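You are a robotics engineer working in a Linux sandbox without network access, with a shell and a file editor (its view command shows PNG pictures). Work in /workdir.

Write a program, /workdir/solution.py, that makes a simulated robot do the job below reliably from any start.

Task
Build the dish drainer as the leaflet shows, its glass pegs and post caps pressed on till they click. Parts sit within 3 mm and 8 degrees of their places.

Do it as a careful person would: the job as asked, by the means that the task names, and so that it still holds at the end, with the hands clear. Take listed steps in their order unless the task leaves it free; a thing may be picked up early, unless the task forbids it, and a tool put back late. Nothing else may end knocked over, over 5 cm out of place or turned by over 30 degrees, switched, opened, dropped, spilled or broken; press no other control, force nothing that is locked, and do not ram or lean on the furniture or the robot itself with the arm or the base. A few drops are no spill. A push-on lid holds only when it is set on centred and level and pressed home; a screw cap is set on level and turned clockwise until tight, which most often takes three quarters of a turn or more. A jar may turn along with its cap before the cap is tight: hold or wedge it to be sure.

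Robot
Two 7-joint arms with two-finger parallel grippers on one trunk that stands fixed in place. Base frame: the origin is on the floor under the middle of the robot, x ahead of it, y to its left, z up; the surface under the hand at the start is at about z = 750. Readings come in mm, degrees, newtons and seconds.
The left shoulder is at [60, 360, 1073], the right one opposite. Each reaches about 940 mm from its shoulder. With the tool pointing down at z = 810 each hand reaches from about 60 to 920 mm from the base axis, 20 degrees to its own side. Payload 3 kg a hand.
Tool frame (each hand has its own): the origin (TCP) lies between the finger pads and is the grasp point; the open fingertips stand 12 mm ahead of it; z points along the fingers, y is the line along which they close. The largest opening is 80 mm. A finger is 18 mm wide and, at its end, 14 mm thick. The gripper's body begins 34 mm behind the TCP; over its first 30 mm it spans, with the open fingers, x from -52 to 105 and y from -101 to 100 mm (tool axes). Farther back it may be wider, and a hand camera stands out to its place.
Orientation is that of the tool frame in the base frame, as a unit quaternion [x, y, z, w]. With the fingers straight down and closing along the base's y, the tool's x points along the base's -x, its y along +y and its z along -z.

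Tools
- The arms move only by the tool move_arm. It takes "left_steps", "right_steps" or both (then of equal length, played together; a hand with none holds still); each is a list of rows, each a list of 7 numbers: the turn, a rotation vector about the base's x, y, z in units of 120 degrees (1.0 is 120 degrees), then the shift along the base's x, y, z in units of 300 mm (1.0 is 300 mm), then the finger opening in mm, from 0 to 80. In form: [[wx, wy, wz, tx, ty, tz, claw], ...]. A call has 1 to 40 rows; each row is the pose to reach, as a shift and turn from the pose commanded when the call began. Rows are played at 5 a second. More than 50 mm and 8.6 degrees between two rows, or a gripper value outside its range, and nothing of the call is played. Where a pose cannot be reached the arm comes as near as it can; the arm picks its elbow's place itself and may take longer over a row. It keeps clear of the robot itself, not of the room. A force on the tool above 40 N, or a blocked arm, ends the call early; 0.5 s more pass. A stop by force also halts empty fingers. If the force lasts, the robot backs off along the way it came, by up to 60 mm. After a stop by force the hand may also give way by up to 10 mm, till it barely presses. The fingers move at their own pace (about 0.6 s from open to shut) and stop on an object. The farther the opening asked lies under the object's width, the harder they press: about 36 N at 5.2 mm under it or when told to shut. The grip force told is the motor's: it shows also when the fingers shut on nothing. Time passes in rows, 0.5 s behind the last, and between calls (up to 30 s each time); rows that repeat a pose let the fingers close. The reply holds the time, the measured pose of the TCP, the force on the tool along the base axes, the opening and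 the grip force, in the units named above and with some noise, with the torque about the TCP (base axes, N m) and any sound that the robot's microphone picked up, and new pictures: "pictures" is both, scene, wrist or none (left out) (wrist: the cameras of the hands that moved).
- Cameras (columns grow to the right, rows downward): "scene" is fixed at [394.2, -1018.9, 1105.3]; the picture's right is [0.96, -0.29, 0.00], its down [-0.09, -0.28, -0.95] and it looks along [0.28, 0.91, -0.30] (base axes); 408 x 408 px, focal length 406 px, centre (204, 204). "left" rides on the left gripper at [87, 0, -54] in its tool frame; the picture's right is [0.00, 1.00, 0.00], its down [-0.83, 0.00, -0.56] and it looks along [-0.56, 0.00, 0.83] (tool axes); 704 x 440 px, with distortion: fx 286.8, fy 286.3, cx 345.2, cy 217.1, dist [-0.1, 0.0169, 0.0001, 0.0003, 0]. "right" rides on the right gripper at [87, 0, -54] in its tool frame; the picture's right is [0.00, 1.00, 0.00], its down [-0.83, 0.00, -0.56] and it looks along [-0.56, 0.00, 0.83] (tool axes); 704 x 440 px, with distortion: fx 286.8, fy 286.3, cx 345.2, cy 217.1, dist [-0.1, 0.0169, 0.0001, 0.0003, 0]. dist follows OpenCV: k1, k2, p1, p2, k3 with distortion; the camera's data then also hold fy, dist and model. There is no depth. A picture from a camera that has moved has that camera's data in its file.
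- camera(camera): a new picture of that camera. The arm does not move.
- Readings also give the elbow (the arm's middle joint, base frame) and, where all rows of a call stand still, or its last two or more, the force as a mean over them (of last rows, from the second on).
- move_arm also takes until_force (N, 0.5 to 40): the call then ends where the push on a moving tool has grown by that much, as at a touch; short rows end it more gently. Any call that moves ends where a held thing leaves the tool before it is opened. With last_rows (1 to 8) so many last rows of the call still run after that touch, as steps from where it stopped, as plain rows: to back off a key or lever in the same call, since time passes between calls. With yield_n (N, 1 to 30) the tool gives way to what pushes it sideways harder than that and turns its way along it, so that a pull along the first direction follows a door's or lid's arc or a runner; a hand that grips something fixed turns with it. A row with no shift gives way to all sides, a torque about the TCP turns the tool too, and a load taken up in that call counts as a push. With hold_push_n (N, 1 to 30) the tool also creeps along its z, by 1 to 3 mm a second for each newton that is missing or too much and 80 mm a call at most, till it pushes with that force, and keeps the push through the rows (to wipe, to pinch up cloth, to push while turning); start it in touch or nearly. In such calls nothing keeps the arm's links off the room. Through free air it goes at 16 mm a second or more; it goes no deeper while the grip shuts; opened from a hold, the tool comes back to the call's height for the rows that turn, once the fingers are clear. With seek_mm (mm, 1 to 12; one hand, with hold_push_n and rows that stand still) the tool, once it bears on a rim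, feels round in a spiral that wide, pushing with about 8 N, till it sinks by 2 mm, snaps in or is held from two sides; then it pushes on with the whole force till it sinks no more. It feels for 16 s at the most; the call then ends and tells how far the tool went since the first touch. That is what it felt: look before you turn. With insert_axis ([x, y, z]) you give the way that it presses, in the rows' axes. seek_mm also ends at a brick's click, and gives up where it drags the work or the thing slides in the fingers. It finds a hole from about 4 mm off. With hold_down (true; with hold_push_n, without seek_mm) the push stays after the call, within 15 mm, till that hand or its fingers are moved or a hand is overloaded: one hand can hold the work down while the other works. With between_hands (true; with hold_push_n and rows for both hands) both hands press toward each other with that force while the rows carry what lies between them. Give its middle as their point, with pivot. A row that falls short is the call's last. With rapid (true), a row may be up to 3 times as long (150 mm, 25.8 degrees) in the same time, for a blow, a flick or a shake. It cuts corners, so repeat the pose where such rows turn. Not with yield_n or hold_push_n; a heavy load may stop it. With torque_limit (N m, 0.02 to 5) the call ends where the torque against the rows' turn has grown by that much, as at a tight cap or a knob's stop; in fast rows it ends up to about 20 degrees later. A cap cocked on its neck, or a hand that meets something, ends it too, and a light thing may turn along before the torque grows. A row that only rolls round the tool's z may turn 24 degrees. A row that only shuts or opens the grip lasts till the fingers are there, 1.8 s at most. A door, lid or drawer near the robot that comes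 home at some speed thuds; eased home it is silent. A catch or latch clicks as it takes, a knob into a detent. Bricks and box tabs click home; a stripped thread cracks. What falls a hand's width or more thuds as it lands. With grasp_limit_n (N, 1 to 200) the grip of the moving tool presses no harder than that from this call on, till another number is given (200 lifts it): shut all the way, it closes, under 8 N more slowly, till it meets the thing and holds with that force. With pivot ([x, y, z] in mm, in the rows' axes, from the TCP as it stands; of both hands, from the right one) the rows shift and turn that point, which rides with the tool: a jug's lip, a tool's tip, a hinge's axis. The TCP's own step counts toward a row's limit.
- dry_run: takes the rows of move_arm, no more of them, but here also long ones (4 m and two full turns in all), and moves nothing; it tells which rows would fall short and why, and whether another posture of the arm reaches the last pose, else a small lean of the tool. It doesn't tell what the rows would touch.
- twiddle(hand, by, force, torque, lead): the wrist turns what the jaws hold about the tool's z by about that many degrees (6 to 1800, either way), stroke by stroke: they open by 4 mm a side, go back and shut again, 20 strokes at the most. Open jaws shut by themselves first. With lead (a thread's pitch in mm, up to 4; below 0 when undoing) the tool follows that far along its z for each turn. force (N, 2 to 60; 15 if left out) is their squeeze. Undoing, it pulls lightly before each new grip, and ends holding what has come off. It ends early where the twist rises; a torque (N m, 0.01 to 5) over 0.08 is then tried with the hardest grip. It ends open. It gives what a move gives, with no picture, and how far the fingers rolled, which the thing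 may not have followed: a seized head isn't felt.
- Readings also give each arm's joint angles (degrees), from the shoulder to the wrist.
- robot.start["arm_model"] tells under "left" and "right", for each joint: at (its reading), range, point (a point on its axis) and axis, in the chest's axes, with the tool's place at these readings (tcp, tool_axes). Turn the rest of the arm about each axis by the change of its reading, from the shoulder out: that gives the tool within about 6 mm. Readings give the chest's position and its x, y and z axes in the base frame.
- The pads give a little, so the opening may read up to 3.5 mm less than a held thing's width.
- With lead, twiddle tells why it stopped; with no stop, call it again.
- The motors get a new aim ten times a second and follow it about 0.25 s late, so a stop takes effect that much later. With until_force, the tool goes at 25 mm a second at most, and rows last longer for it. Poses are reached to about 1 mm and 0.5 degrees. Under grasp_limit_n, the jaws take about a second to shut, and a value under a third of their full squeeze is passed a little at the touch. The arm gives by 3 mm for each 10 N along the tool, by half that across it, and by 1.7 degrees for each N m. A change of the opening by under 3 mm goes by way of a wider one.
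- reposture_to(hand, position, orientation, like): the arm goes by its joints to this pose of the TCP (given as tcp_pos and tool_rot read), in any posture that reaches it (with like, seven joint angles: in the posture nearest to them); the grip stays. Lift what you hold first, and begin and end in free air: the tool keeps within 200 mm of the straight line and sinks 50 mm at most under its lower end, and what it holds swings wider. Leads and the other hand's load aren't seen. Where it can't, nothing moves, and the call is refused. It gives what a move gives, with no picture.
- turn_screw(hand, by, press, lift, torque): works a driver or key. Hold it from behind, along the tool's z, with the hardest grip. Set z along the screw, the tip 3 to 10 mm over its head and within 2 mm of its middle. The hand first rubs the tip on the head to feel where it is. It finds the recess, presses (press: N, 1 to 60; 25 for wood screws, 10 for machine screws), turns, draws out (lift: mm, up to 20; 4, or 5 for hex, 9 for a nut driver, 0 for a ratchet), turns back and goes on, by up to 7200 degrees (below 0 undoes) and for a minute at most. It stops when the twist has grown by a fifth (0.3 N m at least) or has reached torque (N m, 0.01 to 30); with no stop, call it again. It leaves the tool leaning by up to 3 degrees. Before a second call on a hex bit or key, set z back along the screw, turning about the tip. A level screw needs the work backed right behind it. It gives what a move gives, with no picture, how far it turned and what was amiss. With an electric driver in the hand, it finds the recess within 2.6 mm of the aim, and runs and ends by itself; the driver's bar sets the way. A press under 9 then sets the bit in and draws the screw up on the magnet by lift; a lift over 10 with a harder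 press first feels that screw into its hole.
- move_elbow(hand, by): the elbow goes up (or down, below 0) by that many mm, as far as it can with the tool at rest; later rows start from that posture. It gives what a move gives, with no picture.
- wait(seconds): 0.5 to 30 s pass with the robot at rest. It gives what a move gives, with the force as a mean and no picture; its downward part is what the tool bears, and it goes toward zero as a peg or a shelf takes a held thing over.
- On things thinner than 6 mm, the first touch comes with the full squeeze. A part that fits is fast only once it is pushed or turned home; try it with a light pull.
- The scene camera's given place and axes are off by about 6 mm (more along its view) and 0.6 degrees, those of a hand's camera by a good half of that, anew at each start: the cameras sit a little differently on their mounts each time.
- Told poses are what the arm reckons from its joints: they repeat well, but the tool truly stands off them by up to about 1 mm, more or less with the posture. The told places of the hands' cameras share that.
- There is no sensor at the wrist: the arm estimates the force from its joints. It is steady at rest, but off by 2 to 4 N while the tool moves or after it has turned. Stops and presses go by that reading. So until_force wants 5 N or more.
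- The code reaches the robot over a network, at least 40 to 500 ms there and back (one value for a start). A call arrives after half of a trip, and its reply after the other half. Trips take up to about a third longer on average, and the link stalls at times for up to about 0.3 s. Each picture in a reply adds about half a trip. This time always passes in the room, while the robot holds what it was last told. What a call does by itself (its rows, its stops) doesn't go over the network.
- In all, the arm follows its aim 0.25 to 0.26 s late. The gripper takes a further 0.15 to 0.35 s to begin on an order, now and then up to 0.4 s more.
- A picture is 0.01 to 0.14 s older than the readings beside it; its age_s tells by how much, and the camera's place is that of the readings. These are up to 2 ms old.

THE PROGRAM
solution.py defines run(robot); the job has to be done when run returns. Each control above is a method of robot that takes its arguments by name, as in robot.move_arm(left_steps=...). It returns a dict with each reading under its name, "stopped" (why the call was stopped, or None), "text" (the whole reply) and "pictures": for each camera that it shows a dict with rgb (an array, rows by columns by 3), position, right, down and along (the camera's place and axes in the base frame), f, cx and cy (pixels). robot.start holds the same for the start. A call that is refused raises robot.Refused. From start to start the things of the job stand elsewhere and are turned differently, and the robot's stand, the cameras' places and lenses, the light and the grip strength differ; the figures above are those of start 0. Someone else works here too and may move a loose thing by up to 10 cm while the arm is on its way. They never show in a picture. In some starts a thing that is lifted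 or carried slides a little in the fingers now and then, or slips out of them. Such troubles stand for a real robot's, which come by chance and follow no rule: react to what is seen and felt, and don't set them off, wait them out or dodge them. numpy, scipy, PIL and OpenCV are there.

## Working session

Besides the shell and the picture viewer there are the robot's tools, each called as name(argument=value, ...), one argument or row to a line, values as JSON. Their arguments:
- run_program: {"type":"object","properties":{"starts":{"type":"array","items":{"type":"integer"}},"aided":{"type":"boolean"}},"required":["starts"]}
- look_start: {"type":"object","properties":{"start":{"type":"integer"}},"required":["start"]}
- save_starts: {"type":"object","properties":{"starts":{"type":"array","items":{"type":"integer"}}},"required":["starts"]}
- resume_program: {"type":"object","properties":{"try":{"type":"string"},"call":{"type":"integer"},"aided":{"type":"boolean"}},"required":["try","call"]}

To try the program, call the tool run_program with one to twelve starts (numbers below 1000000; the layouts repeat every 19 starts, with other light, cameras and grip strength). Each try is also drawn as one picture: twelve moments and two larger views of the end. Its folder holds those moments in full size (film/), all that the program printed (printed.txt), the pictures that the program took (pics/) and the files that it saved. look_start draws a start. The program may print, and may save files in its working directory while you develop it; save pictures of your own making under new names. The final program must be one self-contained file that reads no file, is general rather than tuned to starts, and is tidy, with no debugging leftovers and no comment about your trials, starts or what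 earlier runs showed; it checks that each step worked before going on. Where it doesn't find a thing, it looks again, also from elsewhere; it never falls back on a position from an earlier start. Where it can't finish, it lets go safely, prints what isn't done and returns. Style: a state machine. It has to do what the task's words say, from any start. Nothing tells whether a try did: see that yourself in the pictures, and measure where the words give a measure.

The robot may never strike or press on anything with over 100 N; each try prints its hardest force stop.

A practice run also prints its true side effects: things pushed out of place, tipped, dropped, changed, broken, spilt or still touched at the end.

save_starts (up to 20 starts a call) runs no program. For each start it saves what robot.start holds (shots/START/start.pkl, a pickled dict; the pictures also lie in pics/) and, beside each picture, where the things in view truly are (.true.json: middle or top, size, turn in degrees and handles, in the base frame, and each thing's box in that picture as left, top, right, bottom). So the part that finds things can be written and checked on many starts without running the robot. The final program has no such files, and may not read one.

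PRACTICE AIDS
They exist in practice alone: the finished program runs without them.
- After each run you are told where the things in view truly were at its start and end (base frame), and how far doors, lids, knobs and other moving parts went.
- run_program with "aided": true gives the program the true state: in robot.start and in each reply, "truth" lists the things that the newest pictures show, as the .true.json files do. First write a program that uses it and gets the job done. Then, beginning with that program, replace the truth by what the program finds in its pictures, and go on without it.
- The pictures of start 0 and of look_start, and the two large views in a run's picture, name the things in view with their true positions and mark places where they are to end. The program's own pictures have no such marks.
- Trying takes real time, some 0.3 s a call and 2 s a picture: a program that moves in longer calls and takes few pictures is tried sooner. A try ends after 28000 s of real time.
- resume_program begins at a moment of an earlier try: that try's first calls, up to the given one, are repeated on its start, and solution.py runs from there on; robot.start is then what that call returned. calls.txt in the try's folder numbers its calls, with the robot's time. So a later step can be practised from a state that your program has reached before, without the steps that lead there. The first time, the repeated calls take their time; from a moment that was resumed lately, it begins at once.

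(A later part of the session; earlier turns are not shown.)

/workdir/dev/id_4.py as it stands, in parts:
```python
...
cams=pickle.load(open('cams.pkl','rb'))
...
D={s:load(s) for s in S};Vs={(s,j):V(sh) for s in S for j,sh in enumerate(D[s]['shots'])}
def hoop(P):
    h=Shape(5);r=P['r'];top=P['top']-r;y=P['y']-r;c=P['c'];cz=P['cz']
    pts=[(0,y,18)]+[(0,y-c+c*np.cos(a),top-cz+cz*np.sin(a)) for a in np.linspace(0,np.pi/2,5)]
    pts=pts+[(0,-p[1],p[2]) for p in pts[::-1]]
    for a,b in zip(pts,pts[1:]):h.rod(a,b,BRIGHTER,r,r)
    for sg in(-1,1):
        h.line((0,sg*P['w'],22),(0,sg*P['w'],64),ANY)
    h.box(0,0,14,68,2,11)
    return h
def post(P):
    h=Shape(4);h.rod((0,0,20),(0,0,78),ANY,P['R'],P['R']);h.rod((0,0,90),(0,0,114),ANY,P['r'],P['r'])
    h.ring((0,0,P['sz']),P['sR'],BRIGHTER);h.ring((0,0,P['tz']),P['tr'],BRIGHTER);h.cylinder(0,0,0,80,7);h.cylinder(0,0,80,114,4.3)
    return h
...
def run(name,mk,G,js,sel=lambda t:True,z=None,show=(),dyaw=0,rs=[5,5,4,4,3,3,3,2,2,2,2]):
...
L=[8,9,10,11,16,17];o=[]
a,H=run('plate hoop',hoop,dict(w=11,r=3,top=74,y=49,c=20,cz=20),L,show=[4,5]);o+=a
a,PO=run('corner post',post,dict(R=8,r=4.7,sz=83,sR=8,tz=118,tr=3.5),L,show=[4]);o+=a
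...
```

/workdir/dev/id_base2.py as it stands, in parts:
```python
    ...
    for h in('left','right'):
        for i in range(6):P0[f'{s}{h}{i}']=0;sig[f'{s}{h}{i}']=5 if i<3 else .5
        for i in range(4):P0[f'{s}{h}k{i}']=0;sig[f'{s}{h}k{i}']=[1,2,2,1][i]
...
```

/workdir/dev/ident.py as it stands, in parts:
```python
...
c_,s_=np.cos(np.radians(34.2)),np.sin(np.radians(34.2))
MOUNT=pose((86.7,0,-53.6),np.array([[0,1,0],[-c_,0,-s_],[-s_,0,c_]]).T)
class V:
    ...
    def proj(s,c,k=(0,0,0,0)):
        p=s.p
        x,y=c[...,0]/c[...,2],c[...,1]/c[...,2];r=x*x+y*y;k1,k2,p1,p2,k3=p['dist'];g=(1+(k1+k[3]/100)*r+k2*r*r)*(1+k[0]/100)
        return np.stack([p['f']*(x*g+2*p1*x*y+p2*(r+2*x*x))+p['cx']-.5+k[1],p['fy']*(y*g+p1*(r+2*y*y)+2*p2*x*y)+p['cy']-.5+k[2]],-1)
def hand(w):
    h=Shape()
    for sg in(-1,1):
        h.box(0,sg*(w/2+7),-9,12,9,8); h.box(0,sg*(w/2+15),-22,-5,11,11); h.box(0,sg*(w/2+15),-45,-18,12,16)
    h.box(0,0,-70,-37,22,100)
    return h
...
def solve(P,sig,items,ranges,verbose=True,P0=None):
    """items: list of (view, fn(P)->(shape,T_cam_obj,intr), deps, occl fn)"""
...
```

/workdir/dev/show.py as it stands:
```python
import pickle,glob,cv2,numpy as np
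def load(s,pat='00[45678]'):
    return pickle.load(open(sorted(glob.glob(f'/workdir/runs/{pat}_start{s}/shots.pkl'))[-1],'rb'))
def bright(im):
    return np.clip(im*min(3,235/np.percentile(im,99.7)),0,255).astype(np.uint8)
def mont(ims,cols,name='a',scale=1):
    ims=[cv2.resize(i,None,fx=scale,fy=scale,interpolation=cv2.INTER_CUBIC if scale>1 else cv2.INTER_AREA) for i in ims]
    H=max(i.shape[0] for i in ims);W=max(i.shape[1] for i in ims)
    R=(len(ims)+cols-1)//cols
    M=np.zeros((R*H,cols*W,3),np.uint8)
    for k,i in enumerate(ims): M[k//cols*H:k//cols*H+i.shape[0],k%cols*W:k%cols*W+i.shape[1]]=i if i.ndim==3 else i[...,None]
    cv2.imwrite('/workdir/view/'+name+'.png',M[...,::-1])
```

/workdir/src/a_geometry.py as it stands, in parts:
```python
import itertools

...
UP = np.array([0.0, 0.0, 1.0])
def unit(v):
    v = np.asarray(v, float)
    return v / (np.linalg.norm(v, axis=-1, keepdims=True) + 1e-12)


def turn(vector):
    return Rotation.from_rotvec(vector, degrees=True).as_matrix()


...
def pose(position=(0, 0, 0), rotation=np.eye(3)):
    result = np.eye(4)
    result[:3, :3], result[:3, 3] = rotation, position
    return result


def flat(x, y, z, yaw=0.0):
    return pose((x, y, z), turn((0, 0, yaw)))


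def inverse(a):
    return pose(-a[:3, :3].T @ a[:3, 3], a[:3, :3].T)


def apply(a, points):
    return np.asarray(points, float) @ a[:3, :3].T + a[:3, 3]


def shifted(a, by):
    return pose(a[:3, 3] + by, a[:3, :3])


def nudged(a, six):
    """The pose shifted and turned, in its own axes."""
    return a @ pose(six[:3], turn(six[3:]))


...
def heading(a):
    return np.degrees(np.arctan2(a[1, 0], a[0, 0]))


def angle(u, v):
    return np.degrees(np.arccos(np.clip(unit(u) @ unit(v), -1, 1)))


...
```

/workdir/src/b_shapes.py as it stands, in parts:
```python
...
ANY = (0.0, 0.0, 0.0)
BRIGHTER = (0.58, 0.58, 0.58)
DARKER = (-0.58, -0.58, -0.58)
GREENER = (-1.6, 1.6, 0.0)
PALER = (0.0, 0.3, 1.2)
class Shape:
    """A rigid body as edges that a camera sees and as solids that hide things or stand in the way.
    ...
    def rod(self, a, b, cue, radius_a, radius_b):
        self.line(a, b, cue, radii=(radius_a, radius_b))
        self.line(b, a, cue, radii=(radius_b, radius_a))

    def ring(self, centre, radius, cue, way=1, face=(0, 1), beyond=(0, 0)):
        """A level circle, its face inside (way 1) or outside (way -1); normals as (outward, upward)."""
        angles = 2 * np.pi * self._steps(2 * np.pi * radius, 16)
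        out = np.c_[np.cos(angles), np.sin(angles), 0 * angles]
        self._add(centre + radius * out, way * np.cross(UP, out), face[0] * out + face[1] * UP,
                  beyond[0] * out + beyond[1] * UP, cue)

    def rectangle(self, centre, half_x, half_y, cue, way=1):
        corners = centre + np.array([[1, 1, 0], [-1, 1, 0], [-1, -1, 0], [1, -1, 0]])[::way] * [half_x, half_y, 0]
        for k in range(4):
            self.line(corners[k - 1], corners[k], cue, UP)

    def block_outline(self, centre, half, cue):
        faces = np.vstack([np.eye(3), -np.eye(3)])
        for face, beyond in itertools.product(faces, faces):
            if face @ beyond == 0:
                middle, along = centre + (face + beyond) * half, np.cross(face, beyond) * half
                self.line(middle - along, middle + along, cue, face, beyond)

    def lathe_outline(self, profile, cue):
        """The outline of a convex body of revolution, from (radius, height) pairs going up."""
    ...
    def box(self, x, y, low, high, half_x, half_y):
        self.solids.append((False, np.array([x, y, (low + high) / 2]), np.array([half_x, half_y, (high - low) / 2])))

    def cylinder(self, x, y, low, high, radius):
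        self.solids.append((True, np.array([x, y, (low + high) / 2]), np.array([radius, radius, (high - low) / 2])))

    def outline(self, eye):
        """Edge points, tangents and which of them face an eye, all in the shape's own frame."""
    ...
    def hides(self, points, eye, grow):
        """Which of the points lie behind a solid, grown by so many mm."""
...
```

View /workdir/view/a.png

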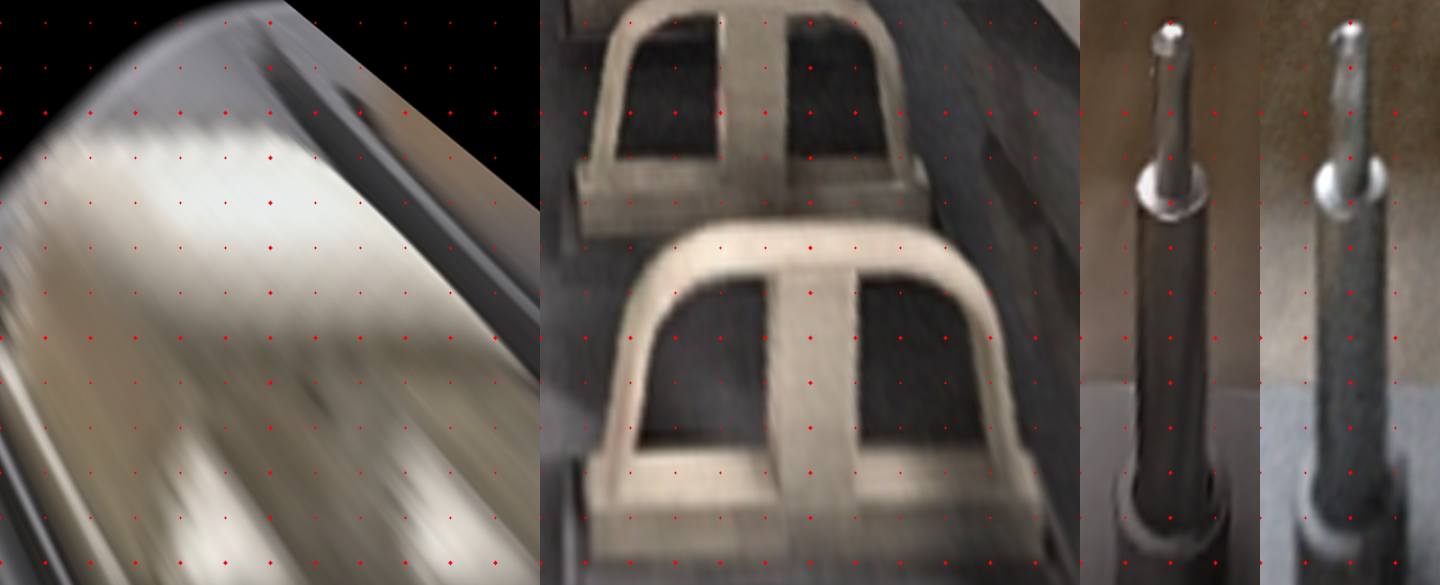

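```bash
cd /workdir/dev; python3 - <<'E'
s=open('id_4.py').read()
i=s.index('def hoop');j=s.index('def post')
s=s[:i]+'''def hoop(P):
    h=Shape(5);r=P['r']
    pts=[(0,P['y0'],22),(0,P['y1'],46),(0,P['y2'],58),(0,P['y3'],66),(0,24,P['z4']),(0,14,P['z5'])]
    pts=pts+[(0,-p[1],p[2]) for p in pts[::-1]]
    for a,b in zip(pts,pts[1:]):h.rod(a,b,BRIGHTER,r,r)
    h.block_outline((0,0,P['bz']/2),(P['bt'],P['bl'],P['bz']/2),BRIGHTER)
    n=len(h.edges);h.block_outline((0,0,43),(P['wt'],P['w'],20),BRIGHTER)
    e=h.edges;h.edges=e[(e[:,2]>10)&((np.arange(len(e))<n)|(e[:,5]!=0))]
    h.box(0,0,14,68,2,9.5);h.box(0,0,0,17,2.5,49)
    return h
'''+s[j:]
i=s.index("a,H=run(")
s=s[:i]+'''a,H=run('plate hoop',hoop,dict(r=3,y0=44,y1=41,y2=37.5,y3=32,z4=69,z5=70,bz=18,bt=3,bl=50,wt=2.5,w=10),L,show=[4,33,45]);o+=a
# caps: blobs of teal, back-projected
G=dict(r0=10,z0=0,r1=10,z1=15,r2=7.5,z2=18);P=dict(G);sig={};items=[];keys=[]
def cap(P):
    h=Shape(2.5);h.lathe_outline([(P['r0'],P['z0']),(P['r1'],P['z1']),(P['r2'],P['z2'])],GREENER);return h
for s in S:
    x,y=np.meshgrid(np.arange(350,900,2.),np.arange(-560,300,2.));X=np.stack([x,y,x*0+759],-1);m=[]
    for j in(0,1,2,3,8,9):
        v=Vs[s,j];C=apply(inverse(cams[s,j]),X);q=v.proj(C).astype(np.float32)
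        m.append(cv2.remap(v.im[...,1]-v.im[...,0],q[...,0],q[...,1],1)>.17)
    lab,n=ndimage.label(np.sum(m,0)>=2);out=[]
    for i in range(1,n+1):
        if not 45<(lab==i).sum()<160:continue
        c=X[lab==i].mean(0);k=f'{s}_{i}';keys.append(k)
        for a,b in zip('xyz',[c[0],c[1],750]):P[k+a]=b;sig[k+a]=5
        for j in range(16):items.append((Vs[s,j],lambda P,k=k,c=cams[s,j]:(cap(P),inverse(c)@flat(P[k+'x'],P[k+'y'],P[k+'z']),[0]*4),list(G)+[k+n for n in 'xyz'],False))
P,res=solve(P,{**sig,**{n:3 for n in G if n!='z0'}},items,[7,6,5,4,3,3,2,2,2],verbose=False)
print({n:round(float(P[n]),2) for n in G})
print(' '.join(k+str([round(P[k+n]) for n in 'xy'])+'%.1f'%P[k+'z'] for k in keys))
mont(o,5)
'''
open('id_5.py','w').write(s)
E
export OMP_NUM_THREADS=1; time python3 id_5.py
```

```text
plate hoop {'r': 3.15, 'y0': 43.52, 'y1': 39.71, 'y2': 37.18, 'y3': 29.65, 'z4': 68.81, 'z5': 69.65, 'bz': 19.26, 'bt': 3.04, 'bl': 49.65, 'wt': 3.14, 'w': 8.57} [0.33 0.4  0.19] 0.6
{'r0': 9.19, 'z0': 0.0, 'r1': 9.8, 'z1': 12.82, 'r2': 7.98, 'z2': 15.13}
1_2[700, -351]757.7 1_3[835, -205]749.8 1_4[477, -105]750.2 1_5[726, -100]749.9 11_1[862, -146]750.3 11_2[885, -103]750.5 11_3[537, 25]749.8 11_4[827, 133]750.2 12_1[745, -368]750.3 12_7[785, -320]748.8 12_14[840, -251]750.8 12_15[431, -34]750.7 12_16[778, -6]750.4 12_17[794, 36]750.2 16_5[858, -468]751.3 16_11[886, -450]751.4 16_14[755, -435]750.6 16_23[718, -307]757.8 16_24[901, -242]750.5 16_25[511, -71]750.0 7_2[822, -265]750.3 7_3[713, -210]758.1 7_4[784, -44]750.2 4_14[803, -515]748.2 4_22[701, -474]746.9 4_27[617, -403]752.6 4_28[725, -321]749.9 4_29[562, -295]758.6 8_17[666, -314]751.1 8_24[897, -245]750.4 8_26[776, -78]751.5 8_28[693, -6]750.4 8_29[616, 2]750.7 15_4[797, -513]750.8 15_5[752, -487]752.0 15_8[796,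 -477]750.8 15_10[832, -465]748.3 15_18[860, -406]750.6 15_19[525, -146]750.1 15_20[842, -151]749.9 17_3[646, -518]753.2 17_7[645, -474]748.2 17_8[714, -371]750.4 17_9[738, -306]750.3 17_10[703, -211]750.3 18_1[718, -196]757.6 18_2[819, -170]749.7 18_3[830, -121]749.9 18_4[767, 105]749.7
real	0m32.824s
user	0m32.323s
sys	0m0.512s
```

```bash
cd /workdir
cd dev; cat > t.py <<'E'
from ident import *
cams=pickle.load(open('cams.pkl','rb'))
S=[1,11,12,16,7,4,0,8,10,13,15,17,18]
R={};W=[];ims=[]
for s in S:
    D=load(s)
    for j in(0,1,2,3,8,9,10,11,16):
        v=V(D['shots'][j]);im=cv2.GaussianBlur(v.p['rgb'].astype(np.float32),(0,0),1)
        L=np.log(im+4);ch=np.stack([L[...,0]-L[...,1],L[...,2]-L[...,1],L[...,1]],-1)
        def samp(X):
            C=apply(inverse(cams[s,j]),X);q=v.proj(C);ok=(C[:,2]>30)&(q>5).all(1)&(q<[698,434]).all(1)&~hand(80).hides(apply(MOUNT,C),MOUNT[:3,3],5)
            q=q[ok].round().astype(int);return ch[q[:,1],q[:,0]]
        c=ch[:290].reshape(-1,3);k=c[:,0]-c[:,1];w=np.median(c[k>np.percentile(k,70)],0);W.append(w)
        for t in D['truth']:
            if t['tilt']:continue
            T=flat(*t['centre'],t['yaw']);n=t['name']
            X={'drainer base':[[x,y,-8] for x in range(-100,100,20) for y in(-72,72)],'long rail':[[x,0,6] for x in range(-100,100,20)],'short rail':[[0,x,6] for x in range(-60,60,20)],'plate hoop':[[0,x,33] for x in(-10,0,10)],'cutlery cup':[[0,0,x] for x in(-10,10,30)],'glass peg':[[0,0,25]],'corner post':[[0,0,10]]}[n]
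            R.setdefault(n,[]).extend(np.c_[samp(apply(T,X))-w,samp(apply(T,X))[:,:2]])
            if n=='plate hoop':
                X=apply(T,[[0,75,-37]]);R.setdefault('tray',[]).extend(np.c_[samp(X)-w,samp(X)[:,:2]])
        if (s,j) in[(0,10),(8,10),(11,10),(13,1),(15,1),(18,11)]:
            d=ch-w;ims.append(np.clip(np.stack([160+d[...,0]*250,0*d[...,0]+110,50+d[...,1]*250],-1),0,255).astype(np.uint8)[::-1,::-1])
print(np.percentile(W,[0,5,50,95,100],0).T)
for n,x in R.items():print('%14s'%n,*np.percentile(x,[3,50,97],0).T)
mont(ims,3,scale=.65)
E
python3 t.py
```

```text
[[ 0.01  0.1   0.19  0.25  0.27]
 [-0.36 -0.33 -0.27 -0.16 -0.12]
 [ 3.8   4.01  4.62  5.06  5.21]]
  drainer base [-0.38 -0.34 -0.25] [0.06 0.12 0.2 ] [-0.55  0.09  0.87] [-0.32 -0.14 -0.06] [-0.23 -0.15 -0.03]
    plate hoop [-0.17 -0.13 -0.08] [0.15 0.19 0.23] [-0.02  0.48  1.07] [-0.09  0.07  0.13] [-0.16 -0.08  0.02]
          tray [-0.22 -0.17 -0.1 ] [0.17 0.29 0.34] [-0.98 -0.27  0.58] [-0.14  0.03  0.1 ] [-0.11  0.02  0.13]
   cutlery cup [-0.15 -0.11 -0.05] [0.07 0.14 0.21] [-1.23 -0.34  0.67] [0.03 0.11 0.18] [-0.24 -0.14 -0.07]
   corner post [-0.2  -0.15 -0.08] [0.15 0.25 0.31] [-1.02 -0.42  0.3 ] [-0.12  0.06  0.13] [-0.14 -0.03  0.08]
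     long rail [-0.37 -0.34 -0.27] [0.07 0.12 0.18] [-0.26  0.21  0.77] [-0.3  -0.15 -0.09] [-0.2  -0.13 -0.04]
    short rail [-0.16 -0.13 -0.1 ] [0.11 0.18 0.22] [0.1  0.44 1.01] [-0.01  0.06  0.1 ] [-0.14 -0.09 -0.01]
     glass peg [-1.32 -1.11 -0.61] [0.2  0.27 0.31] [-0.88 -0.16  0.24] [-1.12 -0.9  -0.4 ] [-0.1  -0.01  0.09]
```

View /workdir/view/a.png

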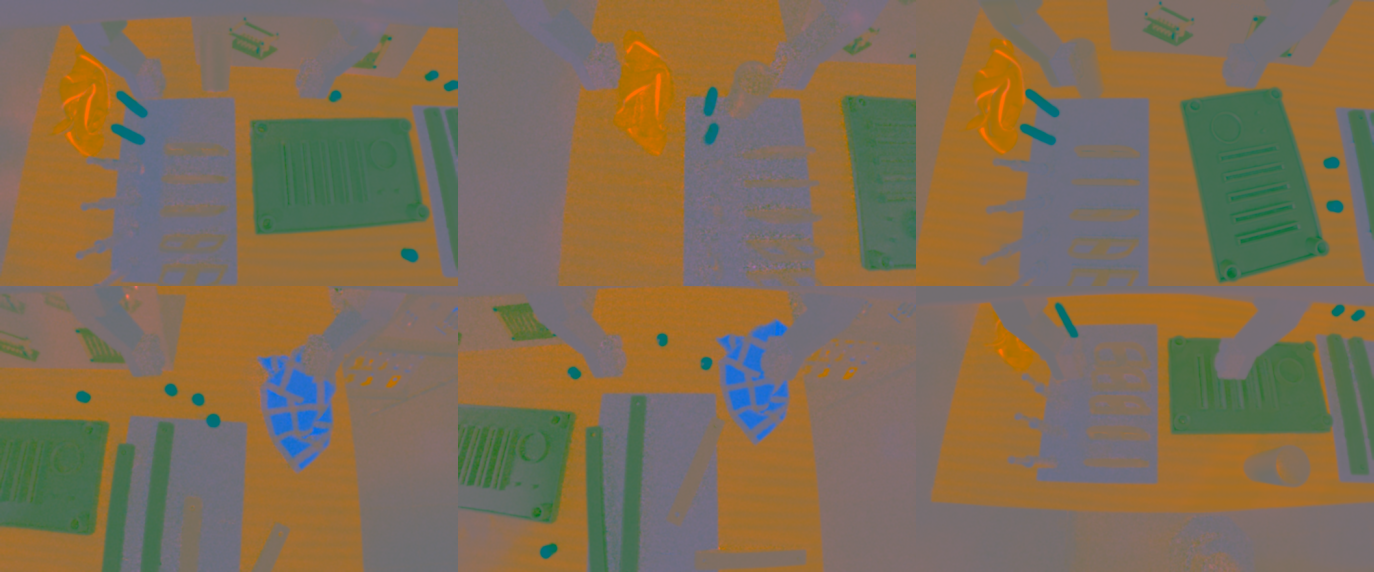

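```bash
cd /workdir; cat > src/c_models.py <<'E'
# ---------------------------------------------------------------- the kit and the gripper

FLOOR = 8.0                     # thickness of the base's floor and of the trays
SHOULDER = FLOOR + 85.0         # height at which the posts carry the rails
SOCKETS = [(132, 76), (132, -76), (-132, -76), (-132, 76)]
SLOTS = [-94, -61, -28, 5, 38]
STUDS = [(71.9, -40.7), (105.9, -40.7)]
CUP_SEAT = (88.0, 25.9)


def base_shape():
    shape = Shape(7)
    shape.block_outline((0, 0, 10.4), (149.8, 94.8, 7.4), GREENER)
    shape.box(0, 0, 0, FLOOR, 149, 94)
    for side in (-1, 1):
        shape.box(side * 148.3, 0, 0, 17.8, 1.5, 94.8)
        shape.box(0, side * 93.3, 0, 17.8, 149.8, 1.5)
    for x, y in SOCKETS:
        shape.ring((x, y, 31.2), 12.5, BRIGHTER)
        shape.ring((x, y, 29.8), 8.1, BRIGHTER, -1)
        shape.cylinder(x, y, 0, 29.8, 12.5)
    for x in SLOTS:
        shape.rectangle((x, 0, 23.65), 7.5, 54.9, BRIGHTER)
        shape.rectangle((x, 0, 21.55), 3.2, 50.5, BRIGHTER, -1)
        shape.box(x, 0, 0, 21.55, 7.5, 54.9)
    for x, y in STUDS:
        shape.ring((x, y, 21.2), 3.2, BRIGHTER)
    shape.ring((*CUP_SEAT, 21.15), 28.55, BRIGHTER)
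    shape.ring((*CUP_SEAT, 19.2), 24.6, BRIGHTER, -1)
    return shape


def hoop_shape():
    shape = Shape(5)
    shape.block_outline((0, 0, 9.5), (49.8, 3, 9.5), PALER)
    arch = [(43.5, 0, 22), (39.9, 0, 46), (37, 0, 58), (30, 0, 66.3), (23, 0, 69), (12, 0, 69.8)]
    arch += [(-x, y, z) for x, y, z in arch[::-1]]
    for a, b in zip(arch, arch[1:]):
        shape.rod(a, b, PALER, 3.1, 3.1)
    shape.box(0, 0, 0, 19, 49.8, 3)
    shape.box(0, 0, 19, 68, 9.5, 2.8)
    shape.box(0, 0, 68, 71.5, 24, 2)
    for side in (-1, 1):
        shape.box(side * 40.2, 0, 36, 52, 0.8, 1.5)
        shape.box(side * 33.5, 0, 61, 63, 1, 1.5)
    return shape


def post_shape():
    shape = Shape(4)
    shape.rod((0, 0, 3), (0, 0, 81), ANY, 7.8, 7.8)
    shape.rod((0, 0, 88), (0, 0, 114), ANY, 4.4, 4.4)
    shape.ring((0, 0, 1), 7.7, ANY, -1, (1, 0), (0, -1))
    shape.ring((0, 0, 84.3), 8, BRIGHTER)
    shape.ring((0, 0, 116.3), 4.5, BRIGHTER)
    shape.cylinder(0, 0, 1, 84.3, 7.8)
    shape.cylinder(0, 0, 84.3, 116.3, 4.4)
    return shape


def peg_shape():
    shape = Shape(3)
    shape.lathe_outline([(7.4, 1), (6.36, 71.9), (3.95, 79.3)], GREENER)
    shape.cylinder(0, 0, 1, 72, 6.4)
    shape.cylinder(0, 0, 72, 79.3, 4)
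    return shape


def cap_shape():
    shape = Shape(2)
    shape.lathe_outline([(9.2, 0.2), (9.8, 13), (8, 15.3)], GREENER)
    shape.cylinder(0, 0, 0.2, 14, 9.3)
    return shape


def cup_shape():
    shape = Shape(5)
    shape.lathe_outline([(24, 1.5), (27.7, 88)], ANY)
    shape.ring((0, 0, 88), 24.1, BRIGHTER, -1)
    for low, high, radius in ((1.5, 30, 24), (30, 60, 25.2), (60, 80, 26.5), (80, 88, 27.4)):
        shape.cylinder(0, 0, low, high, radius)
    return shape


def rail_shape(hole, cue):
    shape = Shape(7)
    shape.block_outline((0, 0, 5.8), (hole + 13, 11.1, 5.8), cue)
    for side in (-1, 1):
        shape.ring((side * hole, 0, 11.4), 4.9, DARKER)
    shape.box(0, 0, 0, 11.4, hole + 13, 11)
    return shape


def plate_shape(half_x, half_y, height):
    shape = Shape(10)
    shape.block_outline((0, 0, height / 2), (half_x, half_y, height / 2), BLUER)
    shape.box(0, 0, 0, height, half_x, half_y)
    return shape


def fingertip_marks(opening):
    """The edges of the black pads and their white backs, in the tool frame."""
    shape = Shape(1.5)
    for a, b, cue in (((9.08, 8.97, 7), (9.08, 8.97, -6), BRIGHTER), ((9.08, 14.03, -6), (9.08, 14.03, 7), BRIGHTER),
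                      ((7, 7.05, -6.48), (-6, 7.05, -6.48), BRIGHTER), ((9.08, 13, 9.63), (9.08, 9.5, 9.63), BRIGHTER),
                      ((9.08, 7, 9.32), (9.08, 2, 9.32), DARKER), ((-6.52, 2, -6.48), (-6.52, 7, -6.48), DARKER)):
        ends = np.add([a, b], (0, opening / 2, 0))
        shape.line(*ends, cue)
        shape.line(*(ends[::-1] * [1, -1, 1]), cue)
    return shape


def gripper_shape(opening, whole=True):
    """The fingers and the palm; whole, also the camera, its bracket and the wrist."""
    shape = Shape()
    for side in (-1, 1):
        shape.box(0, side * (opening / 2 + 7), -9, 10.5, 9, 7)
        shape.box(0, side * (opening / 2 + 13), -20, -6, 10, 8)
        shape.box(0, side * (opening / 2 + 16), -38, -20, 11, 12)
    shape.box(0, 0, -70, -37, 22, 101)
    if whole:
        shape.box(-10, 0, -105, -34, 42, 102)
        shape.box(70, 0, -105, -34, 38, 45)
        shape.cylinder(0, 0, -290, -105, 62)
    return shape


@dataclass(eq=False)
class Kind:
    """A sort of part. Its frame has the origin under its middle, z up, and the fingers close along y."""
    name: str
    shape: Shape
    colour: str
    size: tuple         # along x, y and z
    grips: list         # (x, z, width there), the best first
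    depth: float        # how far it travels in or on its mate
    is_round: bool = True
    clicks: bool = False


HOOP = Kind("plate hoop", hoop_shape(), "cream", (100, 6, 73), [(0, 58, 6)], 16, is_round=False)
PEG = Kind("glass peg", peg_shape(), "teal", (15, 15, 80), [(0, 62, 13), (0, 68, 13)], 14, clicks=True)
CUP = Kind("cutlery cup", cup_shape(), "cream", (53, 53, 88), [(0, 76, 54.5), (0, 62, 53.5)], 14)
POST = Kind("corner post", post_shape(), "steel", (16, 16, 119), [(0, 101, 9)], 24)
LONG_RAIL = Kind("long rail", rail_shape(132, GREENER), "green", (290, 22, 12),
                 [(x, z, 22) for z in (9, 12, 15) for x in (0, -30, 30, -60, 60)], 34, is_round=False)
SHORT_RAIL = Kind("short rail", rail_shape(76, PALER), "cream", (178, 22, 12),
                  [(x, z, 22) for z in (9, 12, 15) for x in (0, -20, 20, -40, 40)], 22, is_round=False)
CAP = Kind("post cap", cap_shape(), "teal", (20, 20, 16), [(0, 12, 20), (0, 15, 20)], 10, clicks=True)

BASE = base_shape()
TRAY = plate_shape(159, 104, FLOOR)
RAIL_TRAY = plate_shape(156, 107, FLOOR)
LEAFLET = plate_shape(130, 160, 2)

# The steps of the leaflet in their order, with the places in the base's frame.
STEPS = [
    (HOOP, [flat(x, 0, FLOOR, 90) for x in SLOTS]),
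    (PEG, [flat(x, y, FLOOR) for x, y in STUDS]),
    (CUP, [flat(*CUP_SEAT, FLOOR)]),
    (POST, [flat(x, y, FLOOR) for x, y in SOCKETS]),
    (LONG_RAIL, [flat(0, y, SHOULDER) for y in (-76, 76)]),
    (SHORT_RAIL, [flat(x, 0, SHOULDER + 12, 90) for x in (-132, 132)]),
    (CAP, [flat(x, y, SHOULDER + 24) for x, y in SOCKETS]),
]

# How the upright parts come packed, in the tray's frame.
PACKED = ([(HOOP, flat(45 * k - 127.8, -40.4, FLOOR, 90)) for k in range(5)]
          + [(POST if k < 4 else PEG, flat(52 * k - 129.8, 65.8, FLOOR)) for k in range(6)])


E
sed -i 's/^PALER = .*/&\nBLUER = (-1.6, 0.0, 1.6)/' src/b_shapes.py
sed -i 's/^import itertools/import itertools\nfrom dataclasses import dataclass/' src/a_geometry.py
cat > src/d_vision.py <<'E'
# ---------------------------------------------------------------- pictures

# Bounds of log(red / green) and log(blue / green), counted from the table's wood.
COLOURS = {
    "wood": ((-0.08, 0.10), (-0.13, 0.075)),
    "green": ((-0.52, -0.235), (0.0, 0.235)),
    "teal": ((-9.0, -0.52), (0.08, 0.42)),
    "cream": ((-0.20, -0.04), (0.07, 0.245)),
    "grey": ((-0.26, -0.09), (0.20, 0.42)),
    "pale": ((-0.26, -0.04), (0.085, 0.42)),
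    "steel": ((-0.45, 0.05), (0.0, 0.45)),
    "blue": ((-2.0, -0.1), (0.46, 3.0)),
    "yellow": ((-0.1, 3.0), (-3.0, -0.2)),
}
VIEW_ERROR = (0.35, 0.35, 0.3, 0.04, 0.04, 0.04)
FIXED = (0, 0, 0, 0, 0, 0)


def sample(image, pixels, how=cv2.INTER_LINEAR):
    """The image at any array of pixel places."""
    count = pixels.size // 2
    grid = np.zeros((count // 1024 + 1, 1024, 2), np.float32)
    grid.reshape(-1, 2)[:count] = pixels.reshape(-1, 2)
    values = cv2.remap(image, grid, None, how, borderMode=cv2.BORDER_REPLICATE)
    return values.reshape(-1, *image.shape[2:])[:count].reshape(*pixels.shape[:-1], *image.shape[2:])


class Camera:
    """What is known of one hand's camera: its place on the tool and how it renders the table's wood."""
    NOMINAL = pose((86.7, 0, -53.6), turn((0, -34.2, 0)) @ turn((0, 0, 90)))

    def __init__(self):
        self.mount = self.NOMINAL
        self.wood = np.zeros(2)


class View:
    """One picture of a hand camera, with the pose of the tool that took it."""

    def __init__(self, camera, picture, tool, opening):
        self.camera, self.tool, self.opening = camera, tool, opening
        self.focal = np.array([picture["f"], picture.get("fy", picture["f"])])
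        self.centre = np.array([picture["cx"], picture["cy"]]) - 0.5
        self.distortion = picture.get("dist", np.zeros(5))
        rgb = np.asarray(picture["rgb"], np.float32)
        self.size = np.array(rgb.shape[1::-1])
        self.tone = np.log(cv2.GaussianBlur(rgb, (0, 0), 0.6) / np.float32(np.percentile(rgb, 90) + 1) + 0.3)
        smooth = np.log(cv2.GaussianBlur(rgb, (0, 0), 1.1) + 4)
        self.chroma = smooth[..., ::2] - smooth[..., 1:2]
        self._colours, self._clear = {}, None

    @property
    def eye(self):
        return self.tool @ self.camera.mount

    def colour(self, name):
        """How well each pixel matches a material, from 0 to 1."""
        if name not in self._colours:
            low, high = np.array(COLOURS[name]).T + self.camera.wood
            inside = np.minimum(self.chroma - low, high - self.chroma).min(-1)
            self._colours[name] = np.clip(0.5 + inside / 0.05, 0, 1).astype(np.float32)
        return self._colours[name]

    def project(self, points):
        """Pixels of points in the camera's frame, and which of them fall in the picture."""
        depth = np.maximum(points[..., 2], 1)
        x, y = points[..., 0] / depth, points[..., 1] / depth
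        k1, k2, p1, p2, k3 = self.distortion
        r = np.minimum(x * x + y * y, 4)
        scale = 1 + r * (k1 + r * (k2 + r * k3))
        pixels = np.stack([x * scale + 2 * p1 * x * y + p2 * (r + 2 * x * x),
                           y * scale + 2 * p2 * x * y + p1 * (r + 2 * y * y)], -1) * self.focal + self.centre
        return pixels, (depth > 20) & (r < 4) & (pixels > 5).all(-1) & (pixels < self.size - 6).all(-1)

    def clear(self, pixels):
        """Which pixels the hand's own fingers leave free."""
        if self._clear is None:
            grid = np.mgrid[:self.size[1]:4, :self.size[0]:4][::-1].transpose(1, 2, 0)
            rays = cv2.undistortPoints(((grid - self.centre) / self.focal).reshape(-1, 1, 2), np.eye(3),
                                       np.array(self.distortion))[:, 0]
            far = apply(self.camera.mount, 400 * np.c_[rays, np.ones(len(rays))])
            hidden = gripper_shape(self.opening, whole=False).hides(far, self.camera.mount[:3, 3], 1.5)
            self._clear = 1 - hidden.reshape(grid.shape[:2]).astype(np.float32)
        return sample(self._clear, pixels / 4) > 0.9

    def edges(self, at, points, tangents):
        """Pixels, outward normals and visibility of edge samples of a body posed in the camera's frame."""
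        rotation, position = np.swapaxes(at[..., :3, :3], -1, -2), at[..., None, :3, 3]
        pixels, inside = self.project(points @ rotation + position)
        along = unit(self.project((points + 0.5 * tangents) @ rotation + position)[0] - pixels)
        return pixels, along[..., ::-1] * [-1, 1], inside

    def find_edges(self, pixels, normals, cues, reach):
        """For each sample the way along its normal to the likeliest edge, and that edge's strength."""
        steps = np.arange(-reach - 1, reach + 1.01, 0.5)
        line = pixels[:, None] + steps[:, None] * normals[:, None]
        aside = 1.2 * (normals[:, ::-1] * [-1, 1])[:, None]
        profile = sum(sample(self.tone, line + k * aside, cv2.INTER_CUBIC) for k in (-1, 0, 1)) / 3
        slope = contrast(profile[:, :-2] - profile[:, 2:], cues[:, None])
        before, here, after, steps = slope[:, :-2], slope[:, 1:-1], slope[:, 2:], steps[2:-2]
        merit = ((here >= before) & (here > after) & (here > 0.02)) * np.sqrt(here)
        merit = merit * np.exp(-0.5 * (steps / (0.6 * reach)) ** 2)
        best = np.arange(len(pixels)), merit.argmax(1)
        bend = np.minimum(before[best] - 2 * here[best] + after[best], -1e-6)
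        way = steps[best[1]] + np.clip(0.25 * (before[best] - after[best]) / bend, -0.5, 0.5)
        return way, here[best] * (merit[best] > 0)


def contrast(difference, cues):
    signed = np.maximum(np.sum(difference * cues, -1), 0)
    return np.where(cues.any(-1), signed, np.linalg.norm(difference, axis=-1))


def unscreened(view, points, screens):
    """Which points no other body, given as (shape, pose), hides from a view."""
    free, eye = np.ones(len(points), bool), view.eye[:3, 3]
    for shape, at in screens:
        back = inverse(at)
        free &= ~shape.hides(apply(back, points + 3 * unit(eye - points)), apply(back, eye), 1.0)
    return free


# ---------------------------------------------------------------- fitting shapes to pictures

class Estimate:
    """A pose with its expected errors (mm and degrees, in its own axes); a zero holds that freedom fixed."""

    def __init__(self, at, spread=FIXED, pivot=np.eye(4)):
        self.prior, self.back = at @ pivot, inverse(pivot)
        self.spread = np.array(spread, float)
        self.free = np.flatnonzero(self.spread)
        self.change, self.at = np.zeros(6), at

    def set(self, change):
        self.change, self.at = change, nudged(self.prior, change) @ self.back


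class Sighting:
    """A body in a view. After adjust, count samples were in sight and hits of them lay on an edge."""

    def __init__(self, view, shape, body, screens=(), tool=None, mount=None):
        self.view, self.shape, self.body = view, shape, body
        self.tool = tool or Estimate(view.tool, VIEW_ERROR)
        self.mount = mount or Estimate(view.camera.mount)
        self.count = self.hits = 0
        points = shape.outline(inverse(self.placed())[:3, 3])[0]
        self.open = unscreened(view, apply(body.at, points), screens)

    def placed(self):
        return inverse(self.tool.at @ self.mount.at) @ self.body.at

    def equations(self, reach, columns):
        """Weighted rows that tie the free numbers to the edges found within so many pixels."""
        at = self.placed()
        eye = inverse(at)[:3, 3]
        points, tangents, facing = self.shape.outline(eye)
        pixels, normals, inside = self.view.edges(at, points, tangents)
        seen = self.open & facing & inside & ~self.shape.hides(points, eye, -0.4)
        if self.body is not self.tool:
            seen &= self.view.clear(pixels)
        points, pixels, normals = points[seen], pixels[seen], normals[seen]
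        way, strength = self.view.find_edges(pixels, normals, self.shape.edges[seen, 12:15], reach)
        self.count, self.hits = len(way), np.sum((np.abs(way) < 0.9) * np.minimum(strength / 0.04, 1))
        scale = max(0.6, reach / 2.5)
        weight = np.sqrt(np.minimum(strength / 0.08, 1)) / (1 + (way / scale) ** 2) / (1.5 * scale)
        rows = np.zeros((len(way), len(columns)))
        for estimate in {self.body, self.tool, self.mount}:
            change = estimate.change
            for k in estimate.free:
                estimate.set(change + 0.01 * np.eye(6)[k])
                moved = self.view.project(apply(self.placed(), points))[0] - pixels
                rows[:, columns[estimate, k]] = np.sum(moved * normals, 1) / 0.01
            estimate.set(change)
        return rows * weight[:, None], way * weight


def adjust(sightings, reaches=(6, 5, 4, 3, 2, 2, 2)):
    """Move all estimates together until the shapes' edges lie on those of the pictures."""
    estimates = list(dict.fromkeys(e for s in sightings for e in (s.body, s.tool, s.mount)))
    columns = {key: n for n, key in enumerate((e, k) for e in estimates for k in e.free)}
    stiffness = np.array([e.spread[k] ** -2 for e, k in columns])
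    for reach in reaches:
        matrix, vector = np.diag(stiffness), -stiffness * [e.change[k] for e, k in columns]
        for sighting in sightings:
            rows, way = sighting.equations(reach, columns)
            matrix, vector = matrix + rows.T @ rows, vector + rows.T @ way
        sightings = [s for s in sightings if s.count]
        step = np.linalg.solve(matrix, vector)
        for e in estimates:
            e.set(e.change + [step[columns[e, k]] if e.spread[k] else 0 for k in range(6)])


def agreement(sightings):
    """The share of the edge samples in sight that the pictures bear out."""
    return sum(s.hits for s in sightings) / (sum(s.count for s in sightings) + 4)


def fit(shape, at, spread, views, screens=(), pivot=np.eye(4), reaches=(6, 5, 4, 3, 2, 2, 2)):
    body = Estimate(at, spread, pivot)
    sightings = [Sighting(view, shape, body, screens) for view in views]
    adjust(sightings, reaches)
    return body.at, agreement(sightings)


def rate(shape, colour, poses, views, reach, screens=()):
    """For many poses at once, how well colour and contrast bear out the shape's edges, from 0 to 1."""
    poses = np.asarray(poses)
    total, count = np.zeros(len(poses)), np.zeros(len(poses))
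    for view in views:
        at = inverse(view.eye) @ poses
        if not view.project(apply(at[0], shape.edges[:, :3]))[1].any():
            continue
        eyes = -np.einsum("nji,nj->ni", at[:, :3, :3], at[:, :3, 3])
        points, tangents, facing = shape.outline(eyes[:, None])
        pixels, normals, seen = view.edges(at, points, tangents)
        seen &= facing & unscreened(view, apply(poses[0], points[0]), screens)
        inner, outer = pixels - reach * normals, pixels + reach * normals
        merit = np.tanh(contrast(sample(view.tone, inner) - sample(view.tone, outer), shape.edges[:, 12:15]) / 0.2)
        if colour:
            seen &= view.clear(pixels)
            merit *= np.maximum(sample(view.colour(colour), inner), shape.edges[:, 13] < 0)
        total, count = total + np.sum(merit * seen, 1), count + seen.sum(1)
    return total / (np.maximum(count, 0.8 * count[0]) + 0.1 * len(shape.edges))


def search(shape, colour, at, spread, views, screens=(), pivot=np.eye(4)):
    """The best rated pose round about a rough one, by ever narrower draws."""
    random, spread = np.random.default_rng(0), np.array(spread, float)
    for scale, reach in ((1, 4), (0.7, 4), (0.45, 3), (0.25, 2.5), (0.12, 2)):
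        draws = random.normal(size=(160, 6)) * spread * scale
        draws[0] = 0
        steps = np.tile(np.eye(4), (len(draws), 1, 1))
        steps[:, :3, :3], steps[:, :3, 3] = turn(draws[:, 3:]), draws[:, :3]
        poses = at @ pivot @ steps @ inverse(pivot)
        at = poses[rate(shape, colour, poses, views, reach, screens).argmax()]
    return at


def calibrate_on_fingers(camera, views):
    """Place a camera on its tool from where the open fingertips show, and note its colour of the wood."""
    marks = fingertip_marks(80)
    shifts = np.mgrid[-9:9.1:1.2, -7:7.1:1.0, -10:10.1:1.0].reshape(3, -1).T
    poses = np.tile(np.eye(4), (len(shifts), 1, 1))
    poses[:, :3, 3] = shifts
    merit = sum(rate(marks, None, view.tool @ poses, [view], 3) for view in views[:3])
    mount = Estimate(shifted(camera.mount, -shifts[merit.argmax()]), (2, 2, 2, 0.2, 0.2, 0.2))
    adjust(finger_sightings(views, mount))
    camera.mount = mount.at
    chroma = np.concatenate([view.chroma[:280:4, ::4].reshape(-1, 2) for view in views])
    warmth = chroma[:, 0] - chroma[:, 1]
    camera.wood = np.median(chroma[warmth > np.percentile(warmth, 70)], 0)


def finger_sightings(views, mount):
    tool = Estimate(np.eye(4))
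    return [Sighting(view, fingertip_marks(80), tool, (), tool, mount) for view in views]


# ---------------------------------------------------------------- maps of the table

CELL = 2.5
MAP_X, MAP_Y = np.mgrid[200:1080:CELL, -720:820:CELL]


def colour_map(views, colour, height):
    """How well each spot of a level plane shows a material, over the views that see it (NaN: none does)."""
    points = np.dstack([MAP_X, MAP_Y, 0 * MAP_X + height])
    total, weight = 0, 0
    for view in views:
        local = apply(inverse(view.eye), points)
        pixels, seen = view.project(local)
        trust = (seen & view.clear(pixels)) * (300 / np.linalg.norm(local, axis=-1)) ** 4
        total, weight = total + trust * sample(view.colour(colour), pixels), weight + trust
    return np.where(weight > 0.02, total / (weight + 1e-9), np.nan).astype(np.float32)


def patches(chart, length, width, count, yaws):
    """The best places (x, y, yaw) for a rectangle that the map fills and whose surroundings it leaves empty."""
    chart, border = np.nan_to_num(chart), 10
    reach = np.ceil((np.hypot(length, width) / 2 + border) / CELL) * CELL
    x, y = np.mgrid[-reach:reach + 1:CELL, -reach:reach + 1:CELL]
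    best, best_yaw = np.full(chart.shape, -1, np.float32), np.zeros(chart.shape)
    for yaw in yaws:
        cos, sin = np.cos(np.radians(yaw)), np.sin(np.radians(yaw))
        out = np.maximum(np.abs(x * cos + y * sin) - length / 2, np.abs(y * cos - x * sin) - width / 2)
        inside, around = out <= 0, (out > 2) & (out < border)
        merit = cv2.filter2D(chart, -1, inside / inside.sum() - 0.7 * around / around.sum(),
                             borderType=cv2.BORDER_CONSTANT)
        best_yaw[merit > best] = yaw
        best = np.maximum(best, merit)
    found = []
    while len(found) < count and best.max() > 0.15:
        cell = np.unravel_index(best.argmax(), best.shape)
        found.append((MAP_X[cell], MAP_Y[cell], best_yaw[cell]))
        local = apply(inverse(flat(*found[-1][:2], 0, found[-1][2])), np.dstack([MAP_X, MAP_Y, 0 * MAP_X]))
        best[(np.abs(local[..., 0]) < 0.6 * length + 5) & (np.abs(local[..., 1]) < 0.6 * width + 5)] = -1
    return found


def footprint(shape, at, margin):
    """The cells of the map under a body."""
    corners = np.concatenate([centre + half * np.array(list(itertools.product((-1, 1), repeat=3)))
                              for _, centre, half in shape.solids])
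    cells = np.round((apply(at, corners)[:, 1::-1] - (MAP_Y[0, 0], MAP_X[0, 0])) / CELL).astype(np.int32)
    outside = cv2.fillConvexPoly(np.ones(MAP_X.shape, np.uint8), cv2.convexHull(cells), 0)
    return cv2.distanceTransform(outside, cv2.DIST_L2, 3) * CELL <= margin


E
cd dev; cat > off.py <<'E'
import sys,time,glob; sys.path.insert(0,'/workdir/dev')
from show import *
exec(compile(''.join(open(f).read() for f in sorted(glob.glob('/workdir/src/*.py'))),'/workdir/build.py','exec'))
open('/workdir/build.py','w').write(''.join(open(f).read() for f in sorted(glob.glob('/workdir/src/*.py'))))
np.set_printoptions(precision=2,suppress=True,linewidth=200)
S=[0,1,4,7,8,10,11,12,13,15,16,17,18]
def mkviews(s):
    D=load(s);cams={'left':Camera(),'right':Camera()};vs=[]
    for sh in D['shots']:
        p=sh['pic'];told=pose(p['position'],Rotation.from_matrix(np.array([p['right'],p['down'],p['along']]).T).as_matrix())@inverse(Camera.NOMINAL)
        told[:3,3]=(told[:3,3]+sh['pose'][0])/2
        v=View(cams[sh['hand']],p,told,80);v.rgb=p['rgb'];vs.append(v)
    return D,cams,vs
def draw(v,items,scale=1):
    im=cv2.resize(bright(v.rgb),None,fx=scale,fy=scale,interpolation=cv2.INTER_CUBIC)
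    for sh,at in items:
        T=inverse(v.eye)@at;eye=inverse(T)[:3,3];X,Tn,fa=sh.outline(eye);uv,ok=v.project(apply(T,X))
        for p in (uv[ok&fa&~sh.hides(X,eye,-.4)]+.5)*scale-.5:cv2.circle(im,tuple(int(round(x)) for x in p),1,(255,0,0),-1)
    return im[::-1,::-1]
def pp(at): return np.r_[at[:3,3],heading(at),angle(at[:3,2],UP)].round(1)
E
cat > t.py <<'E'
from off import *
P=pickle.load(open('P3.pkl','rb'));ims=[]
for s in S:
    D,cams,vs=mkviews(s);t0=time.time()
    calibrate_on_fingers(cams['right'],vs[:4]);calibrate_on_fingers(cams['left'],vs[8:12]);t1=time.time()
    ref={h:nudged(Camera.NOMINAL,[P[f'{s}{h}{i}'] for i in range(6)]) for h in cams}
    err=lambda:np.concatenate([(cams[h].mount@inverse(ref[h])@[0,0,z,1]-[0,0,z,1])[:3] for h in cams for z in(0,100)])
    e0=err();sv=vs[:4]+vs[8:12]
    x,y,a=patches(colour_map(sv,'green',762),300,190,1,range(0,180,3))[0]
    c=[search(BASE,None,flat(x,y,750,a+k),(4,4,0,0,0,1.5),sv[2:6]) for k in(0,180)];r=rate(BASE,None,c,sv,2);at=c[r.argmax()];t2=time.time()
    body=Estimate(at,(5,5,.3,0,0,2));mounts={c:Estimate(c.mount,(2,2,2,.3,.3,.3)) for c in cams.values()}
    si=[Sighting(v,BASE,body,mount=mounts[v.camera]) for v in sv]
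    adjust(si+finger_sightings(vs[:4],mounts[cams['right']])+finger_sightings(vs[8:12],mounts[cams['left']]))
    for c in mounts:c.mount=mounts[c].at
    print(s,abs(e0).max().round(1),err(),r,round(agreement(si),2),pp(body.at)[[0,1,3]]-[P[f'{s}{n}'] for n in 'xya'],np.diff([t0,t1,t2,time.time()]))
    if s in(0,11,17):
        ims.append(np.nan_to_num(np.dstack([colour_map(sv,'wood',750),colour_map(sv,'cream',750),colour_map(sv,'grey',758)])*255,nan=40).astype(np.uint8)[::-1,::-1].copy())
        for x in range(200,1100,100):
            for y in range(-700,900,100):cv2.circle(ims[-1],(int((820-y)/2.5),int((1080-x)/2.5)),3 if x==500 and y==0 else 1,(255,255,255),-1)
ims.append(cv2.resize(np.hstack([bright(cv2.imread(f'../shots/{s}/pics/000_scene.png')[...,::-1]) for s in(15,7)]),None,fx=.75,fy=.75))
mont(ims,2)
E
export OMP_NUM_THREADS=1; python3 t.py
```

```text
0 0.7 [-0.01 -0.04 -0.01  0.1  -0.09 -0.01 -0.02 -0.05 -0.05  0.07 -0.3  -0.05] [0.68 0.47] 0.89 [-0.4  -0.1   0.04] [0.84 3.04 0.36]
1 0.5 [-0.   -0.06 -0.01 -0.17 -0.14 -0.01  0.05 -0.08 -0.06  0.1  -0.11 -0.06] [0.51 0.76] 0.9 [ 0.1  -0.05 -0.08] [0.75 2.97 0.36]
4 1.0 [-0.01 -0.08 -0.01 -0.16 -0.19 -0.01  0.05 -0.1  -0.04 -0.02 -0.14 -0.04] [0.74 0.51] 0.89 [ 0.04 -0.2  -0.03] [0.74 2.82 0.34]
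7 0.3 [ 0.01 -0.11  0.01  0.04  0.07  0.01  0.02 -0.09 -0.01 -0.07 -0.04 -0.01] [0.52 0.76] 0.94 [ 0.04  0.26 -0.04] [0.72 2.88 0.36]
8 0.3 [-0.01 -0.11  0.   -0.06  0.01  0.    0.   -0.1  -0.04 -0.04 -0.07 -0.04] [0.77 0.53] 0.89 [ 0.09  0.15 -0.04] [0.72 2.82 0.34]
10 0.5 [-0.   -0.03 -0.02  0.03 -0.11 -0.02  0.04 -0.08 -0.03 -0.1  -0.11 -0.03] [0.73 0.5 ] 0.88 [-0.06 -0.3   0.04] [0.73 2.99 0.37]
11 0.3 [-0.01 -0.08 -0.    0.02 -0.02 -0.   -0.04 -0.08  0.   -0.09 -0.02  0.  ] [0.5  0.73] 0.94 [-0.09  0.13  0.01] [0.74 2.94 0.34]
12 0.2 [ 0.01 -0.1  -0.02 -0.05 -0.   -0.02  0.05 -0.09 -0.08  0.03 -0.13 -0.08] [0.51 0.79] 0.94 [-0.01  0.03 -0.  ] [0.78 2.94 0.37]
13 0.4 [ 0.05 -0.09 -0.07  0.24 -0.04 -0.07  0.02 -0.09 -0.02 -0.07 -0.1  -0.02] [0.43 0.63] 0.82 [-0.25  0.11  0.07] [0.78 3.06 0.38]
15 0.3 [-0.03 -0.1  -0.05 -0.14 -0.05 -0.05  0.01 -0.1  -0.03 -0.17 -0.1  -0.03] [0.46 0.72] 0.84 [ 0.29  0.09 -0.01] [0.8  3.13 0.37]
16 0.2 [-0.02 -0.1  -0.01  0.08 -0.01 -0.01  0.01 -0.11  0.    0.03 -0.05  0.  ] [0.49 0.71] 0.9 [-0.31 -0.12 -0.06] [0.77 3.01 0.35]
17 0.3 [-0.01 -0.08 -0.01  0.01  0.03 -0.01 -0.   -0.07 -0.01 -0.17 -0.11 -0.01] [0.82 0.52] 0.93 [ 0.2  -0.05  0.02] [0.8  3.06 0.36]
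18 0.3 [-0.01 -0.1  -0.01 -0.01 -0.1  -0.01  0.05 -0.06 -0.06  0.09 -0.19 -0.06] [0.53 0.78] 0.85 [ 0.03  0.02 -0.01] [0.8  2.98 0.36]
```

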